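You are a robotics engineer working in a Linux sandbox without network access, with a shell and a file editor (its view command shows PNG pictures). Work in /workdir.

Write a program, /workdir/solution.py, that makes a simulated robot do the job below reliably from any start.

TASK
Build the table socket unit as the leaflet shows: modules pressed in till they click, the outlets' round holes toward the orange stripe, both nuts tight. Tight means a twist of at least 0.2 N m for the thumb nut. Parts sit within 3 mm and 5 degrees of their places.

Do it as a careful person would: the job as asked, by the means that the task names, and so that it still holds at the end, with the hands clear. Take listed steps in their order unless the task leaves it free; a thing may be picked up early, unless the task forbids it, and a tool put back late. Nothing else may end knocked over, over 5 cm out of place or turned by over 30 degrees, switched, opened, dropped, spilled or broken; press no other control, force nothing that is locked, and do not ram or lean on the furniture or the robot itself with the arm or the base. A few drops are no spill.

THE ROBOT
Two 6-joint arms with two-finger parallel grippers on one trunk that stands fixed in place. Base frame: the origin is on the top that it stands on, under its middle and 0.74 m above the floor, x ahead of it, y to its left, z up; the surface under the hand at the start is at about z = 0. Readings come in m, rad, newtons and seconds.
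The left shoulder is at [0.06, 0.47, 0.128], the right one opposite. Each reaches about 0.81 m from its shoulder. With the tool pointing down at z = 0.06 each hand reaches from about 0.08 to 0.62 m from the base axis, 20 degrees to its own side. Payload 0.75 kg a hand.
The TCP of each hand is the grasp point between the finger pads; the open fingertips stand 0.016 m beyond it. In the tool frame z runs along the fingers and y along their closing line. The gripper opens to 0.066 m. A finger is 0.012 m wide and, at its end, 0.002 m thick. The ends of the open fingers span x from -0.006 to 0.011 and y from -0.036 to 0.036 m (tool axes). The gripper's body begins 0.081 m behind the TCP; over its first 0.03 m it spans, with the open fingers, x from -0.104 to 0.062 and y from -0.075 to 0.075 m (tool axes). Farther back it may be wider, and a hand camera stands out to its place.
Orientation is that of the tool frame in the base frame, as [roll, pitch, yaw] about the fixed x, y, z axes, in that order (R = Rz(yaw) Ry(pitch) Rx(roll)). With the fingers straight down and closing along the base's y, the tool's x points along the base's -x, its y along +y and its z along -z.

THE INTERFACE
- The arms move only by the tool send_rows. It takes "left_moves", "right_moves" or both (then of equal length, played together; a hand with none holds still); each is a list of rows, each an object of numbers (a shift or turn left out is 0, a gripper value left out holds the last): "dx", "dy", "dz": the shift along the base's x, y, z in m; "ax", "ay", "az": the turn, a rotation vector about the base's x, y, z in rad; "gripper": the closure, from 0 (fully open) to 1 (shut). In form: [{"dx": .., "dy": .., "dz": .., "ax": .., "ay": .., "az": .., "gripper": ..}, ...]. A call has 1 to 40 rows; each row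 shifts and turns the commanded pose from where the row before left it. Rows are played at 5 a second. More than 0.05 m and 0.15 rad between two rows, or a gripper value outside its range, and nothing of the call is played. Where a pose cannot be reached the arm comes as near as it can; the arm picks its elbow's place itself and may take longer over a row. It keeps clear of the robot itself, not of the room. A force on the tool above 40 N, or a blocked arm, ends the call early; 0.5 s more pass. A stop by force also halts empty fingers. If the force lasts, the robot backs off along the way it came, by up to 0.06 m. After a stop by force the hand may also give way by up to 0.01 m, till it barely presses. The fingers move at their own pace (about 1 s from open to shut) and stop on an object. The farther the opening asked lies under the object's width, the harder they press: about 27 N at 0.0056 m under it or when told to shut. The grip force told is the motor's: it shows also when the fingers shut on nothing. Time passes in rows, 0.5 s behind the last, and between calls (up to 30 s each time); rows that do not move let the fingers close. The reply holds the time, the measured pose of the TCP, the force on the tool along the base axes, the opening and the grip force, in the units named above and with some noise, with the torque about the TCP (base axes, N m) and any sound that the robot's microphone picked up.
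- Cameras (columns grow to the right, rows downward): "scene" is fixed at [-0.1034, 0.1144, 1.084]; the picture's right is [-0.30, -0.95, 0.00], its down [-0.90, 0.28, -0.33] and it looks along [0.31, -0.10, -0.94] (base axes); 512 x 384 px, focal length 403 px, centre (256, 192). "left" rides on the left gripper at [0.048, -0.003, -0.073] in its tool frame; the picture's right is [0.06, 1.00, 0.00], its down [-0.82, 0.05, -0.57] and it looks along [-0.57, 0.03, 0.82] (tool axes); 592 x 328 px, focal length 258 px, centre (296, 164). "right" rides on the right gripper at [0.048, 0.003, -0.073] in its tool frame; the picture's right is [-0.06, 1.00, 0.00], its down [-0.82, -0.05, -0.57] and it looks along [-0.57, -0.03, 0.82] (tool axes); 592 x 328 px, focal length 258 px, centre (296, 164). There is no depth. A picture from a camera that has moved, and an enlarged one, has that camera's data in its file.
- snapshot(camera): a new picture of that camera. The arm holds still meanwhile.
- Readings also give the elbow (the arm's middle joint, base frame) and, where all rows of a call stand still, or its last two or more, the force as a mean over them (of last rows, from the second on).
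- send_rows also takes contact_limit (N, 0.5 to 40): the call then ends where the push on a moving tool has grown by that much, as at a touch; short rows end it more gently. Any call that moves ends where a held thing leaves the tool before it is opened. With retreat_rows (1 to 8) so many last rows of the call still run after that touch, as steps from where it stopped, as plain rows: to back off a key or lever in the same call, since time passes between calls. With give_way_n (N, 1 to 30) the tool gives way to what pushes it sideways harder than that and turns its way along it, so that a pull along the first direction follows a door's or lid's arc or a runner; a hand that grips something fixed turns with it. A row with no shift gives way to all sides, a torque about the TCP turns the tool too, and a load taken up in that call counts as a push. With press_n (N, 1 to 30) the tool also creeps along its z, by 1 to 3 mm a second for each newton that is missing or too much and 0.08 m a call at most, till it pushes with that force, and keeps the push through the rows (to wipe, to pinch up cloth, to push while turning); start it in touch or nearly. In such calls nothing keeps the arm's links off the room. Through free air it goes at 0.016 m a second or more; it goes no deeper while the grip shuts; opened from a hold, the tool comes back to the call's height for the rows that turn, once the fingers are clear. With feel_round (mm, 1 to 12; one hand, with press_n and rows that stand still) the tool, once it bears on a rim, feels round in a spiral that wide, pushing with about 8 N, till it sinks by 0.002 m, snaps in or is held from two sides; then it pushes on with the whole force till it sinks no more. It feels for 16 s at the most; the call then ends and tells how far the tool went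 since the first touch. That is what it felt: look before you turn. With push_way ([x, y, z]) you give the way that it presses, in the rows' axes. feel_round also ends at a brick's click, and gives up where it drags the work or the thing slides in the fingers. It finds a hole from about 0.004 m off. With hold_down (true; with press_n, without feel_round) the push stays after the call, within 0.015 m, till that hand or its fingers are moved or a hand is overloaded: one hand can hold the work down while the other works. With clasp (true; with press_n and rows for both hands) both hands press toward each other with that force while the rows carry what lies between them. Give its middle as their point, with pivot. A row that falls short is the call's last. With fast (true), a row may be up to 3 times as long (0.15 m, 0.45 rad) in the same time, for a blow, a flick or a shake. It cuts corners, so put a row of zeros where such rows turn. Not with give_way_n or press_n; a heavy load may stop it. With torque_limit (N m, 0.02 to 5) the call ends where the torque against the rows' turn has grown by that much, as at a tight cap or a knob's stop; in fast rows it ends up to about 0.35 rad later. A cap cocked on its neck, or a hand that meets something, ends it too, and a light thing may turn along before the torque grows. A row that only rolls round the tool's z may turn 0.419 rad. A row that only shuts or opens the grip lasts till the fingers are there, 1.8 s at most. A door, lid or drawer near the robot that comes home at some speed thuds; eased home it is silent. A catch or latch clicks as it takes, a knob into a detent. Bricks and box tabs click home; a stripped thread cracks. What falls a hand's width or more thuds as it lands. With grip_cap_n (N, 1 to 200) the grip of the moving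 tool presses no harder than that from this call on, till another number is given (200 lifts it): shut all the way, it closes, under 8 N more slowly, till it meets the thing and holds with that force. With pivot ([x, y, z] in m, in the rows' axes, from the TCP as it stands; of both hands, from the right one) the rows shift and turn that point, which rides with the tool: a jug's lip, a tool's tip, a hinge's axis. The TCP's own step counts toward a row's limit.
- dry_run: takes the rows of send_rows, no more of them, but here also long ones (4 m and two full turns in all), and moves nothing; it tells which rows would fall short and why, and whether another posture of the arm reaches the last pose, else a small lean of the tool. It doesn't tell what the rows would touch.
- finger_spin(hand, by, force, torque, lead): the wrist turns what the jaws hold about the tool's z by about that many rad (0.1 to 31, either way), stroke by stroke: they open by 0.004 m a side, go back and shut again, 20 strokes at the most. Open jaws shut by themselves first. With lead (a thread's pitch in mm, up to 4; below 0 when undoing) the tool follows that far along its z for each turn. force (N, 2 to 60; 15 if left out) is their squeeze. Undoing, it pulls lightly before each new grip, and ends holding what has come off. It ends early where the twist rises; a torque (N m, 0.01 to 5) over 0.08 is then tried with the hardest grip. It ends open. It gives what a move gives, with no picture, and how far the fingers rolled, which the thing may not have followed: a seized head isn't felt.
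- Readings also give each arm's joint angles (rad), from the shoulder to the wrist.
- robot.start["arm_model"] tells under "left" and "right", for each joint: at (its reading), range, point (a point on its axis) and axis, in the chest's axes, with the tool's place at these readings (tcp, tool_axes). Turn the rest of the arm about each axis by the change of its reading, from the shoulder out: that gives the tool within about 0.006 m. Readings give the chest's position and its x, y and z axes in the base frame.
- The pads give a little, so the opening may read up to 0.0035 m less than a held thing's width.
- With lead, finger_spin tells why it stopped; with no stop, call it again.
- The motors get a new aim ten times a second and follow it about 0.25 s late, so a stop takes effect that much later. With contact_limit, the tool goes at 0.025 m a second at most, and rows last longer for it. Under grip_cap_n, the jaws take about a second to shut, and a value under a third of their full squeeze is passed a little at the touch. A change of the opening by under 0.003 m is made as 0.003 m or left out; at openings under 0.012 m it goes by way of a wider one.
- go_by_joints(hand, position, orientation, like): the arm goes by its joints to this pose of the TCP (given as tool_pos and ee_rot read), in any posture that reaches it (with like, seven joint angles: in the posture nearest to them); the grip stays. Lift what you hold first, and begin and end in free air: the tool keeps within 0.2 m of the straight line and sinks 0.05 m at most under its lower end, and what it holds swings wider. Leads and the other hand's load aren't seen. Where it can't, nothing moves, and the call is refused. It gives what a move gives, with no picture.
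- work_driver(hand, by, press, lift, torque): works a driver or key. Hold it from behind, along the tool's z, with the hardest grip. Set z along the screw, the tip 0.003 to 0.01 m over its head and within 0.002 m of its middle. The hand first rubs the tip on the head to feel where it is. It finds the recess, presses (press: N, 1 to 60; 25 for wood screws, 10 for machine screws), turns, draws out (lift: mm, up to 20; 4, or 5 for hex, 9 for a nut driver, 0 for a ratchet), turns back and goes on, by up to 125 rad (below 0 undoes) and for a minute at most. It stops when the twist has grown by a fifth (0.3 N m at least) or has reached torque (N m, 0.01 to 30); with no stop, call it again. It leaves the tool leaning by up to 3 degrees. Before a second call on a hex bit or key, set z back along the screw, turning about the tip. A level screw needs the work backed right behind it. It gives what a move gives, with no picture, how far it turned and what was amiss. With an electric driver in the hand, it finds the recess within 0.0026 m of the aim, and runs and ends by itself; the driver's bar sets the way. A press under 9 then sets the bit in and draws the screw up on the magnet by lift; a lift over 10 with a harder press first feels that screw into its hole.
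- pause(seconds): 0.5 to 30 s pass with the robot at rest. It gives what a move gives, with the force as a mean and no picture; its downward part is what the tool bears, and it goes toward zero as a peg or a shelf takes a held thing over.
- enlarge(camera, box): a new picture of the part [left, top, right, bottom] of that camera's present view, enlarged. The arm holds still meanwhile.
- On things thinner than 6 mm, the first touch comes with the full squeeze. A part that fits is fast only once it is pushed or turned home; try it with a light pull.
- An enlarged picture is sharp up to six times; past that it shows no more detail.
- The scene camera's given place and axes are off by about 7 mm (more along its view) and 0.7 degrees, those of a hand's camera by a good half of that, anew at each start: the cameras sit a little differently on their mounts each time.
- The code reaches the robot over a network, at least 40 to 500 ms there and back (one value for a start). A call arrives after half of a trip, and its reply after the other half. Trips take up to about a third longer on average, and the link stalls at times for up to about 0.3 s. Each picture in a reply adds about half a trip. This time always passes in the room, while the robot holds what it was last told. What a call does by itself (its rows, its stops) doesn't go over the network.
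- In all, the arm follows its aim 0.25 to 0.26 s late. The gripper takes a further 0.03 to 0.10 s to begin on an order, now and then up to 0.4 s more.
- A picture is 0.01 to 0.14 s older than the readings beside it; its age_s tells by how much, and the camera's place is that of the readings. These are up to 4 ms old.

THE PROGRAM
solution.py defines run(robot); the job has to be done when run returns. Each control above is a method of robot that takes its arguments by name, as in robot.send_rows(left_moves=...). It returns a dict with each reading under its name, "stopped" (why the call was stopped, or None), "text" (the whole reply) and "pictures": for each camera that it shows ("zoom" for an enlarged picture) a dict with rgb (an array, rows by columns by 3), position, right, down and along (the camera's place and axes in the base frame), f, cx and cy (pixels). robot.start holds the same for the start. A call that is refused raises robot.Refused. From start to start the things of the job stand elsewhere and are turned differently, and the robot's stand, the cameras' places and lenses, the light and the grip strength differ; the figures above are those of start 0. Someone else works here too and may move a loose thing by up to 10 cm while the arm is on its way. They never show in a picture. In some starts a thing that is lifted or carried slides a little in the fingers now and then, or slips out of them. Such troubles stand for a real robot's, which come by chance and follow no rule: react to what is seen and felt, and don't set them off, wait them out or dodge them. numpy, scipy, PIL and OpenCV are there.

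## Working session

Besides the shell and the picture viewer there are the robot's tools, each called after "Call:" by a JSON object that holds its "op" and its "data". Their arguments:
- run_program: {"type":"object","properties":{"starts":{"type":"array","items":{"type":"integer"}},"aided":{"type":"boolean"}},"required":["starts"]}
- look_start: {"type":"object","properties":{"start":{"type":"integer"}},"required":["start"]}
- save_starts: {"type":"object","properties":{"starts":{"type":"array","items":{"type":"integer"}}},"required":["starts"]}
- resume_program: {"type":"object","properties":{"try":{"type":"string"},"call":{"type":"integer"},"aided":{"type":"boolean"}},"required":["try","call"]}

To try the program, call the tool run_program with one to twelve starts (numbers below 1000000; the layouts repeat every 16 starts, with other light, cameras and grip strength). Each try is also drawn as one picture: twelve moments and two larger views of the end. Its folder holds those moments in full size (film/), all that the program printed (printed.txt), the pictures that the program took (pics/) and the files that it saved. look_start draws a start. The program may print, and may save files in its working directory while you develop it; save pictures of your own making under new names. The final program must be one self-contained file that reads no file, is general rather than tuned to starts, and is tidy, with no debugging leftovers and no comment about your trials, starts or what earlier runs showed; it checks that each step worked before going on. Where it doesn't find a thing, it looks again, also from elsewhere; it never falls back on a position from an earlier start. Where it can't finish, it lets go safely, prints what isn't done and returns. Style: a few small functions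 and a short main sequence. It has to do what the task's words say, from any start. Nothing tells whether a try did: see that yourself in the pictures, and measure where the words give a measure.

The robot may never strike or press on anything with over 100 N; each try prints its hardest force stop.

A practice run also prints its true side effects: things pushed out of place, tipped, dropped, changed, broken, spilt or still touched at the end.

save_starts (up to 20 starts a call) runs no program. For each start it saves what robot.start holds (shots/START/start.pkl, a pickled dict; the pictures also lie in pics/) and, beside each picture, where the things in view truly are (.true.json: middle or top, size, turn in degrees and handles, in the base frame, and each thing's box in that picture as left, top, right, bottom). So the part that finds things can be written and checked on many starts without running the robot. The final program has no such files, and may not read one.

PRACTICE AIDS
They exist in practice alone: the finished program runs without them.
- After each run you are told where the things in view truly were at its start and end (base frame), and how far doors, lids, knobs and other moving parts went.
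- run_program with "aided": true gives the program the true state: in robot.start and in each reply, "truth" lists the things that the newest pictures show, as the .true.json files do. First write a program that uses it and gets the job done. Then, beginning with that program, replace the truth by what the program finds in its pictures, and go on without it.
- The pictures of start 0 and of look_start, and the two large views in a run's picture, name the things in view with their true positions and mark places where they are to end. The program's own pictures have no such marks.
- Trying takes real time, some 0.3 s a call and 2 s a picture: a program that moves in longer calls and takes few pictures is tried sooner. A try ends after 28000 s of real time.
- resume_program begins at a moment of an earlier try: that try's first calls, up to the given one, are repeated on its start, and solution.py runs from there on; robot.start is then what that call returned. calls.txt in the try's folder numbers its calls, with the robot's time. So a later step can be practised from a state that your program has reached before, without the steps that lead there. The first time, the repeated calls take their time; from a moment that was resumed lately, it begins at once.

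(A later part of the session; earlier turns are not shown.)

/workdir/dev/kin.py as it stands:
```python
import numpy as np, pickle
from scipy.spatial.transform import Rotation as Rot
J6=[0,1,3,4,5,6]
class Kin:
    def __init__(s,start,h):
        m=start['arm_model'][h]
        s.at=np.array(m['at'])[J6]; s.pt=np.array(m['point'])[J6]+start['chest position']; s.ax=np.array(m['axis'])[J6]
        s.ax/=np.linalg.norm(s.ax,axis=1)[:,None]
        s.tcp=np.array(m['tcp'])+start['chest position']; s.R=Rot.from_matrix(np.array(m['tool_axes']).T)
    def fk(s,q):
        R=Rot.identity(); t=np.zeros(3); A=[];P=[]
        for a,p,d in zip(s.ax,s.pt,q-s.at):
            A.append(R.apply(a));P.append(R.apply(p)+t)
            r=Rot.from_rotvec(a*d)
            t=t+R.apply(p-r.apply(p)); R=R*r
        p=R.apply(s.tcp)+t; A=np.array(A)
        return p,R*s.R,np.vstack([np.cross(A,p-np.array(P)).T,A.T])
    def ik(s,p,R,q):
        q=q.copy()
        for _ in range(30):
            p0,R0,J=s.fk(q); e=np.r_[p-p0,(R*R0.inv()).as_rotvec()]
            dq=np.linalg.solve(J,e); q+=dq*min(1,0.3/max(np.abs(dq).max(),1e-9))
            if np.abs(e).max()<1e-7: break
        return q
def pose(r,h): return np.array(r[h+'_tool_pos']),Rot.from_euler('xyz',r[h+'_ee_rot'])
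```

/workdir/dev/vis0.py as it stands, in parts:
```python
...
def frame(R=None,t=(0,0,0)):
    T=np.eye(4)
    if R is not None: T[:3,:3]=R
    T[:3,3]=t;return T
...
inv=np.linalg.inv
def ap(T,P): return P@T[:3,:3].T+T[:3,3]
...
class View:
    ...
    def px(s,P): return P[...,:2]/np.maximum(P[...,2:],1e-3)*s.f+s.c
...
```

View /workdir/dev/a.png

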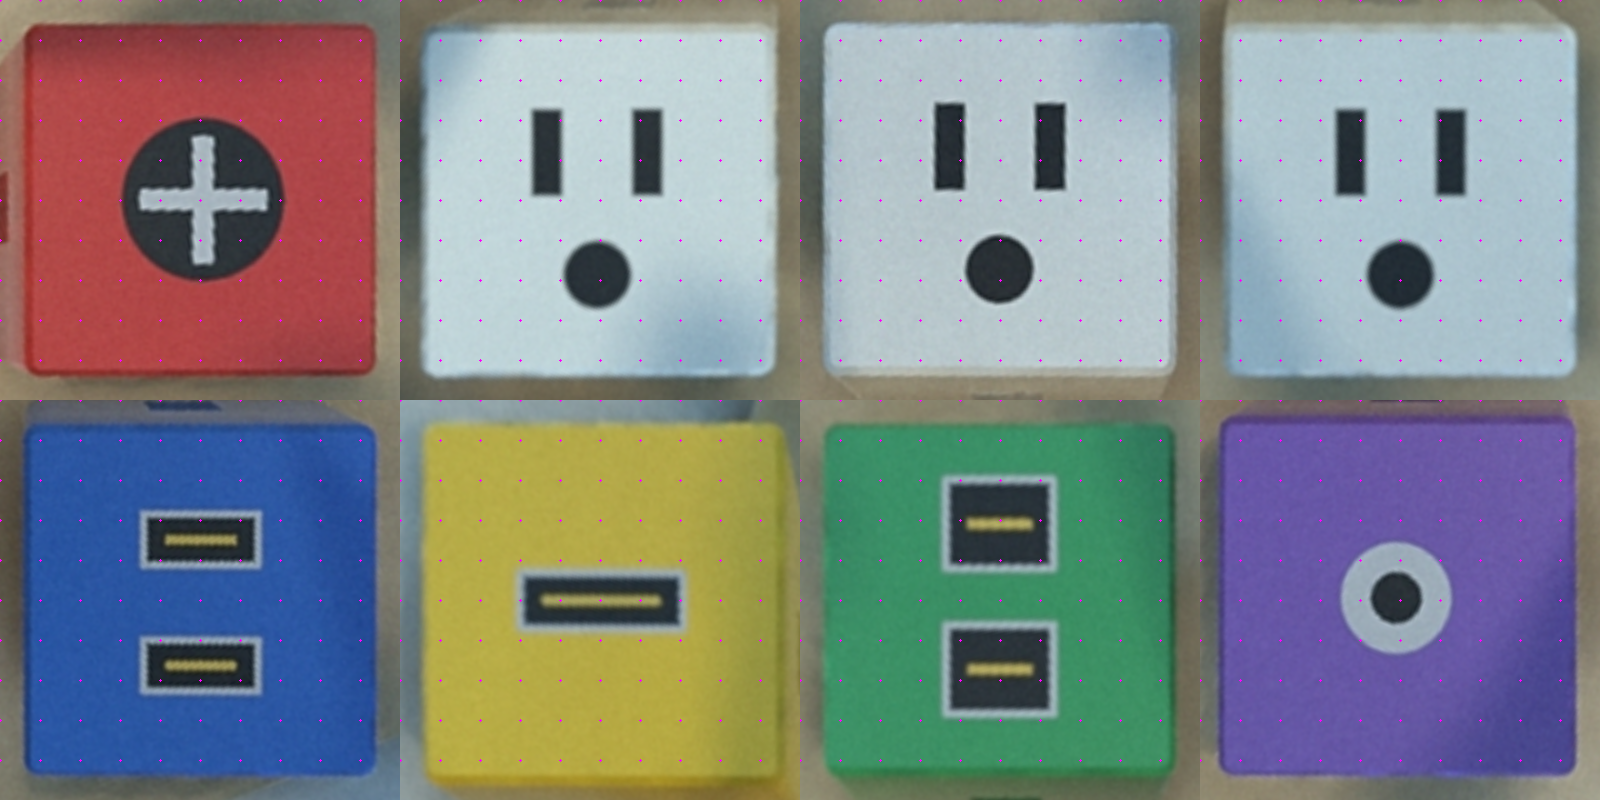

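```bash
cd /workdir
cat > dev/g7.py <<'E'
import sys,time; sys.path.insert(0,'dev')
from kin import *
from vis0 import *
np.set_printoptions(linewidth=200,suppress=True,precision=2)
L=pickle.load(open('runs/006_start1/log.pkl','rb'))
obs={'left':[],'right':[]}
for name,kw,r,dt in L[:50]:
    if name=='send_rows': rr=r; continue
    if name!='snapshot' or rr[kw['camera']+'_tool_pos'][0]<.44 or abs(rr[kw['camera']+'_tool_pos'][1])<.5: continue
    h=kw['camera']; v=View(r['pictures'][h]); w=rr[h+'_width']
    pt,Rt=pose(rr,h); C=inv(frame(Rt.as_matrix(),pt))@v.T
    off={'left':[2.6,2.9,-.7],'right':[-1.1,-.5,1.9]}[h]; C[:3,3]+=np.array(off)*1e-3
    g=v.img.mean(2); m=g<55
    for s in(-1,1):
        pts=[];pin=[]
        u0=v.px(ap(inv(C),np.array([[.005,s*w/2,.016]])))[0]
        for du in range(8,110,6):
            u=int(u0[0]+s*du); col=g[:,u]; y0=int(u0[1])-8; k=np.argmax(col[y0:]<60)+y0
            pts.append((u,k-(60-col[k])/(col[k-1]-col[k]+1e-9)))
        for dv in range(35,150,8):
            y=int(u0[1]+dv); um=v.px(ap(inv(C),np.array([[0,0,.016]])))[0][0]-(dv*.06 if h=='left' else -dv*.06); row=g[y,int(um)::s]; k=np.argmax(row<60)
            pin.append((int(um)+s*(k-(60-row[k])/(row[k-1]-row[k]+1e-9)),y))
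        if w>.02:
          for tag,p in(('out',pts),('in',pin)):
            d=np.c_[(np.array(p)-v.c)/v.f,np.ones(len(p))]@C[:3,:3].T
            o=C[:3,3].copy(); o[1]=o[1]*s-w/2; d[:,1]*=s
            obs.setdefault(tag,[]).extend([np.r_[o,x] for x in d])
for tag,a in(('out',[.0051,.0015,.016]),('in',[-.0051,0,.016])):
    O=np.array(obs[tag])
    def f(x):
        e=np.array([x[0],x[1],-1]); n=np.cross(O[:,3:],e); n/=np.linalg.norm(n,axis=1)[:,None]
        return ((np.array(a)+[x[2],0,0]-O[:,:3])*n).sum(1)*1e3
    s=least_squares(f,[0,.1,0],loss='cauchy',f_scale=.2); print(tag,s.x*[1,1,1e3],np.median(np.abs(s.fun)))
E
python3 dev/g7.py
```

```text
out [ 0.29  0.25 -0.23] 0.33634874513420804
in [-0.39  0.11  1.17] 0.2703306778532914
```

```bash
cd /workdir && ls && ls dev runs && cat dev/base.py && cat dev/kin.py
```

```text
dev
pics
runs
shots
solution.py
start0
dev:
a.png
a1.py
a2.py
b.png
base.py
fits5.pkl
g1.py
g2.py
g3.py
g4.py
g5.py
g6.py
g7.py
kin.py
m0.png
m1.png
m2.png
m3.png
mont.py
tile.py
tt.py
v1.py
vis0.py

runs:
002_start1
003_start0
004_start1
005_start1
006_start1
007_start1
007_start8
008_start0
009_start1
import numpy as np, pickle, time
from scipy.spatial.transform import Rotation as Rot
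LOG=[]
def call(robot,name,**kw):
    t=time.time()
    r=getattr(robot,name)(**kw)
    LOG.append((name,kw,r,time.time()-t))
    return r
def pose(r,h):
    return np.array(r[h+'_tool_pos']),Rot.from_euler('xyz',r[h+'_ee_rot'])
def down(yaw=0,tilt=0):
    return Rot.from_euler('z',yaw)*Rot.from_euler('y',np.pi+tilt)
def rows(d,rv,n=None,g=None,step=0.04):
    d=np.array(d,float);rv=np.array(rv,float)
    n=n or int(max(1,np.ceil(np.linalg.norm(d)/step),np.ceil(np.linalg.norm(rv)/0.14)))
    row=dict(zip(('dx','dy','dz','ax','ay','az'),map(float,np.r_[d,rv]/n)))
    if g is not None: row['gripper']=g
    return [row]*n
def last(): return [l[2] for l in LOG if 'left_tool_pos' in l[2]][-1]
def goto(robot,h,p,R,**kw):
    r=last() if LOG else robot.start
    p0,R0=pose(r,h)
    r=call(robot,'send_rows',**{h+'_moves':rows(p-p0,(R*R0.inv()).as_rotvec())},**kw)
    p1,R1=pose(r,h)
    print('goto',h,np.round(p,4),'err mm',np.round((p1-p)*1e3,1),'deg',np.round(np.degrees((R1*R.inv()).as_rotvec()),2),r['stopped'],r[h+'_ft_force'],list(r.get('pictures',{})),round(LOG[-1][3],1),r['clock'])
    return r
def save(): pickle.dump(LOG,open('log.pkl','wb'))
import numpy as np, pickle
from scipy.spatial.transform import Rotation as Rot
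J6=[0,1,3,4,5,6]
class Kin:
    def __init__(s,start,h):
        m=start['arm_model'][h]
        s.at=np.array(m['at'])[J6]; s.pt=np.array(m['point'])[J6]+start['chest position']; s.ax=np.array(m['axis'])[J6]
        s.ax/=np.linalg.norm(s.ax,axis=1)[:,None]
        s.tcp=np.array(m['tcp'])+start['chest position']; s.R=Rot.from_matrix(np.array(m['tool_axes']).T)
    def fk(s,q):
        R=Rot.identity(); t=np.zeros(3); A=[];P=[]
        for a,p,d in zip(s.ax,s.pt,q-s.at):
            A.append(R.apply(a));P.append(R.apply(p)+t)
            r=Rot.from_rotvec(a*d)
            t=t+R.apply(p-r.apply(p)); R=R*r
        p=R.apply(s.tcp)+t; A=np.array(A)
        return p,R*s.R,np.vstack([np.cross(A,p-np.array(P)).T,A.T])
    def ik(s,p,R,q):
        q=q.copy()
        for _ in range(30):
            p0,R0,J=s.fk(q); e=np.r_[p-p0,(R*R0.inv()).as_rotvec()]
            dq=np.linalg.solve(J,e); q+=dq*min(1,0.3/max(np.abs(dq).max(),1e-9))
            if np.abs(e).max()<1e-7: break
        return q
def pose(r,h): return np.array(r[h+'_tool_pos']),Rot.from_euler('xyz',r[h+'_ee_rot'])
```

```bash
cd /workdir && cat dev/vis0.py && cat dev/tile.py && cat dev/tt.py && cat solution.py
```

```text
import numpy as np, cv2, pickle
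from scipy.spatial.transform import Rotation as Rot
from scipy.optimize import least_squares
RNG=np.random.default_rng(0)
def frame(R=None,t=(0,0,0)):
    T=np.eye(4)
    if R is not None: T[:3,:3]=R
    T[:3,3]=t;return T
def twist(x): return frame(Rot.from_rotvec(x[3:]).as_matrix(),x[:3])
inv=np.linalg.inv
def ap(T,P): return P@T[:3,:3].T+T[:3,3]
BINS=16
class View:
    def __init__(s,p):
        s.rgb=p['rgb']; s.f=p['f']; s.c=np.array([p['cx'],p['cy']])-.5
        R=Rot.from_matrix(np.array([p['right'],p['down'],p['along']]).T).as_matrix()
        s.T=frame(R,p['position'])
        s.img=cv2.GaussianBlur(s.rgb.astype(np.float32),(0,0),.8)
        s.h,s.w=s.rgb.shape[:2]; s._d=None
    def px(s,P): return P[...,:2]/np.maximum(P[...,2:],1e-3)*s.f+s.c
    def dist(s):
        if s._d is None:
            g=np.sqrt(cv2.GaussianBlur(s.img,(0,0),.7)+4)
            dx,dy=cv2.Sobel(g,cv2.CV_32F,1,0),cv2.Sobel(g,cv2.CV_32F,0,1)
            k=(dx*dx+dy*dy).argmax(2)[...,None]
            dx,dy=[np.take_along_axis(d,k,2)[...,0] for d in(dx,dy)]
            e=cv2.Canny((dx*100).astype(np.int16),(dy*100).astype(np.int16),50,90,L2gradient=True)>0
            a=np.arctan2(dy,dx)/(2*np.pi)*BINS
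            d=np.array([cv2.distanceTransform((~(e&(np.abs((a-b+BINS/2)%BINS-BINS/2)<1))).astype(np.uint8),cv2.DIST_L2,3) for b in range(BINS)])
            s._d=np.concatenate([d,np.minimum(d,np.roll(d,BINS//2,0))]); s.e=e
        return s._d
def outline(c,n=(0,0,1),sign=0,step=.004,tag=0):
    """rows: point, tangent, normal, sign, tag ; counter-clockwise about n, sign +1: inside brighter"""
    c=np.array(c,float);o=[]
    for a,b in zip(c,np.roll(c,-1,0)):
        L=np.linalg.norm(b-a);m=max(1,round(L/step))
        for s in (np.arange(m)+.5)/m: o.append([*(a+(b-a)*s),*((b-a)/L),*n,sign,tag])
    return np.array(o)
def rect(x,y,w,h,z=0): return [(x-w/2,y-h/2,z),(x+w/2,y-h/2,z),(x+w/2,y+h/2,z),(x-w/2,y+h/2,z)]
def normals(v,T,M):
    u=v.px(ap(T,M[:,:3])); t=v.px(ap(T,M[:,:3]+M[:,3:6]*1e-4))-u; t/=np.linalg.norm(t,axis=1)[:,None]+1e-12
    return u,np.c_[t[:,1],-t[:,0]]   # toward inside
def search(v,T,M,sig,n=600,its=14,tau0=14,pivot=None):
    D=v.dist(); u,nn=normals(v,T,M)
    mu=np.zeros(6);C=np.diag(np.array(sig,float)**2)
    for tau in np.geomspace(tau0,2.5,its):
        u,nn=normals(v,T@twist(mu),M); nn=nn*np.where(M[:,9]<0,-1,1)[:,None]
        b=np.round(np.arctan2(nn[:,1],nn[:,0])/(2*np.pi)*BINS).astype(int)%BINS+BINS*(M[:,9]==0)
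        X=RNG.multivariate_normal(mu,C,n); X[0]=mu
        P=np.einsum('kij,nj->kni',T[:3,:3]@Rot.from_rotvec(X[:,3:]).as_matrix(),M[:,:3],optimize=True)+ap(T,X[:,:3])[:,None]
        U=np.round(v.px(P)).astype(int); ins=(U[...,0]>=0)&(U[...,0]<v.w)&(U[...,1]>=0)&(U[...,1]<v.h)
        d=D[b[None],U[...,1].clip(0,v.h-1),U[...,0].clip(0,v.w-1)]
        cost=np.where(ins,np.minimum(d/tau,1),.7).mean(1)+.002*((X/sig)**2).sum(1)
        el=X[np.argsort(cost)[:n//12]]; C=np.cov(el.T)*1.2+.15*np.outer(el.mean(0)-mu,el.mean(0)-mu)+.1*C; mu=el.mean(0)
    return T@twist(mu),cost.min()
def match(v,T,M,r):
    u,n=normals(v,T,M); s=np.arange(-r-1,r+1.01,.25); X=(u[:,None]+s[None,:,None]*n[:,None]).astype(np.float32)
    val=cv2.remap(v.img,X[...,0],X[...,1],cv2.INTER_LINEAR,borderMode=cv2.BORDER_REPLICATE)
    g=val[:,4:]-val[:,:-4]; s=s[2:-2]
    lead=np.take_along_axis(g,np.abs(g).argmax(2)[...,None],2)[...,0]
    gm=np.linalg.norm(g,axis=2)*(lead*M[:,9:10]>=0)
    k=(gm*np.exp(-.5*(s/r)**2)).argmax(1); w=np.exp(-.5*((s[None]-s[k][:,None])/1.0)**2)*gm**4+1e-9; off=(w*s).sum(1)/w.sum(1)
    ok=(u>2).all(1)&(u<[v.w-3,v.h-3]).all(1)&(gm[np.arange(len(k)),k]>4)&(np.abs(s[k])<r)
    return u+off[:,None]*n,n,ok
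def refine(v,T,M,rs=(4,3,2,2)):
    for r in rs:
        m,n,ok=match(v,T,M,r)
        f=lambda x:((v.px(ap(T@twist(x),M[:,:3]))-m)*n).sum(1)[ok]
        s=least_squares(f,np.zeros(6),loss='cauchy',f_scale=r/5,x_scale=[.001]*3+[.01]*3); T=T@twist(s.x)
    return T,np.median(np.abs(s.fun)),(np.abs(s.fun)<1).sum()/len(M),(m,n,ok)
G0=dict(L=280,W=125,px=52,py=52,b=46,d=27,cw=4,ch=12,cs=9,sl=200,sw=8,sy=56,cy=0)
def housing(g):
    g={k:v/1e3 for k,v in g.items()};o=[outline(rect(0,0,g['L'],g['W']),sign=-1,step=.0073),outline(rect(0,-g['sy'],g['sl'],g['sw']),sign=1,step=.0073,tag=1)]
    for i in range(4):
        for j in range(2):
            x,y=(i-1.5)*g['px'],(j-.5)*g['py']
            o.append(outline(rect(x,y,g['b'],g['b']),sign=-1,step=.0066,tag=2))
            for s in(-1,1): o.append(outline(rect(x+s*g['cs'],y+g['cy'],g['cw'],g['ch'],-g['d']),sign=1,tag=3))
    return np.vstack(o)
def visible(v,T,M,m=3):
    P=M[:,:3];u=v.px(ap(T,P)); ok=(u>m).all(1)&(u<[v.w-m,v.h-m]).all(1)&(ap(T,P)[:,2]>.02)
    if v.f<300: ok&=~((u[:,1]>115+0.28*np.maximum(np.abs(u[:,0]-296)-90,0))&(np.abs(u[:,0]-296)>75))
    c=inv(T)[:3,3]; X0=P+(c-P)*((0-P[:,2])/(c[2]-P[:,2]))[:,None]
    ctr=np.c_[(np.round(P[:,0]/.052-.5)+.5)*.052,np.sign(P[:,1])*.026]
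    return ok&((M[:,10]!=3)|(np.abs(X0[:,:2]-ctr).max(1)<.022))
def draw(v,T,M,sc=2,col=(0,0,255),im=None):
    if im is None: im=cv2.resize(v.rgb,None,fx=sc,fy=sc,interpolation=cv2.INTER_CUBIC)[...,::-1].copy()
    for u in v.px(ap(T,M[:,:3])): cv2.circle(im,tuple(np.round((u+.5)*sc-.5).astype(int).tolist()),1,col,-1)
    return im
import sys, numpy as np, cv2
out=sys.argv[1]; cols=int(sys.argv[2]); sc=float(sys.argv[3]); fs=sys.argv[4:]
ims=[cv2.imread(f) for f in fs]
ims=[cv2.resize(i,None,fx=sc,fy=sc,interpolation=cv2.INTER_CUBIC if sc>1 else cv2.INTER_AREA) for i in ims]
h=max(i.shape[0] for i in ims); w=max(i.shape[1] for i in ims)
rows=(len(ims)+cols-1)//cols
C=np.zeros((rows*h,cols*w,3),np.uint8)
for k,(i,f) in enumerate(zip(ims,fs)):
    y,x=(k//cols)*h,(k%cols)*w
    C[y:y+i.shape[0],x:x+i.shape[1]]=i
    cv2.putText(C,f.split('/')[-1][:-4],(x+3,y+i.shape[0]-5),0,0.45,(0,255,255),1)
cv2.imwrite(out,C)
import json
for s in range(16):
    seen={}
    for c in ('scene','left','right'):
        for t in json.load(open(f'shots/{s}/pics/000_{c}.true.json'))['things']:
            seen[(t['name'],tuple(t['centre']))]=t
    print('--',s)
    print('; '.join(f"{t['name'].replace(' module','').replace('socket ','')} {t['centre'][0]:.3f},{t['centre'][1]:.3f},{t['centre'][2]:.3f} y{t['yaw']:.0f}"+(f" T{t['tilt']}" if t['tilt'] else '') for k,t in sorted(seen.items())))
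    if s==1:
        for k,t in seen.items():
            if 'leaf' in k[0] or 'board' in k[0]: print(t)
import numpy as np, pickle, time
from scipy.spatial.transform import Rotation as Rot
LOG=[]
def call(robot,name,**kw):
    t=time.time()
    r=getattr(robot,name)(**kw)
    LOG.append((name,kw,r,time.time()-t))
    return r
def pose(r,h):
    return np.array(r[h+'_tool_pos']),Rot.from_euler('xyz',r[h+'_ee_rot'])
def down(yaw=0,tilt=0):
    return Rot.from_euler('z',yaw)*Rot.from_euler('y',np.pi+tilt)
def rows(d,rv,n=None,g=None,step=0.04):
    d=np.array(d,float);rv=np.array(rv,float)
    n=n or int(max(1,np.ceil(np.linalg.norm(d)/step),np.ceil(np.linalg.norm(rv)/0.14)))
    row=dict(zip(('dx','dy','dz','ax','ay','az'),map(float,np.r_[d,rv]/n)))
    if g is not None: row['gripper']=g
    return [row]*n
def last(): return [l[2] for l in LOG if 'left_tool_pos' in l[2]][-1]
def goto(robot,h,p,R,**kw):
    r=last() if LOG else robot.start
    p0,R0=pose(r,h)
    r=call(robot,'send_rows',**{h+'_moves':rows(p-p0,(R*R0.inv()).as_rotvec())},**kw)
    p1,R1=pose(r,h)
    print('goto',h,np.round(p,4),'err mm',np.round((p1-p)*1e3,1),'deg',np.round(np.degrees((R1*R.inv()).as_rotvec()),2),r['stopped'],r[h+'_ft_force'],list(r.get('pictures',{})),round(LOG[-1][3],1),r['clock'])
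    return r
def save(): pickle.dump(LOG,open('log.pkl','wb'))
import numpy as np, pickle
from scipy.spatial.transform import Rotation as Rot
J6=[0,1,3,4,5,6]
class Kin:
    def __init__(s,start,h):
        m=start['arm_model'][h]
        s.at=np.array(m['at'])[J6]; s.pt=np.array(m['point'])[J6]+start['chest position']; s.ax=np.array(m['axis'])[J6]
        s.ax/=np.linalg.norm(s.ax,axis=1)[:,None]
        s.tcp=np.array(m['tcp'])+start['chest position']; s.R=Rot.from_matrix(np.array(m['tool_axes']).T)
    def fk(s,q):
        R=Rot.identity(); t=np.zeros(3); A=[];P=[]
        for a,p,d in zip(s.ax,s.pt,q-s.at):
            A.append(R.apply(a));P.append(R.apply(p)+t)
            r=Rot.from_rotvec(a*d)
            t=t+R.apply(p-r.apply(p)); R=R*r
        p=R.apply(s.tcp)+t; A=np.array(A)
        return p,R*s.R,np.vstack([np.cross(A,p-np.array(P)).T,A.T])
    def ik(s,p,R,q):
        q=q.copy()
        for _ in range(30):
            p0,R0,J=s.fk(q); e=np.r_[p-p0,(R*R0.inv()).as_rotvec()]
            dq=np.linalg.solve(J,e); q+=dq*min(1,0.3/max(np.abs(dq).max(),1e-9))
            if np.abs(e).max()<1e-7: break
        return q
def pose(r,h): return np.array(r[h+'_tool_pos']),Rot.from_euler('xyz',r[h+'_ee_rot'])
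CMD={}
def mv(robot,h,d,rv=(0,0,0),wait=0,n=None,**kw):
    r=call(robot,'send_rows',**{h+'_moves':rows(d,rv,n)+[{}]*wait},**kw)
    CMD[h]=(CMD[h][0]+d,Rot.from_rotvec(rv)*CMD[h][1]); return r
def to(robot,h,p,R,**kw):
    return mv(robot,h,np.array(p)-CMD[h][0],(R*CMD[h][1].inv()).as_rotvec(),**kw)
def run(robot):
    for h in ('left','right'): CMD[h]=pose(robot.start,h)
    out=[]
    for t in robot.start['truth']:
        if 'module' not in t['name']: continue
        c=np.array(t['centre']); h='left' if c[1]>0 else 'right'
        to(robot,h,c+[-0.03,0,0.10],down(0,0.4),wait=2)
        r=call(robot,'snapshot',camera=h); p=r['pictures'][h]
        d=c+[0,0,0.018]-p['position']; u=np.array([d@p['right'],d@p['down']])/(d@p['along'])*p['f']+[296,164]
        z=call(robot,'enlarge',camera=h,box=[int(x) for x in np.r_[u-[148,82],u+[148,82]].clip(0,[592,328,592,328])])
        out.append((t,p,z['pictures']['zoom']))
    pickle.dump(out,open('out.pkl','wb'))
```

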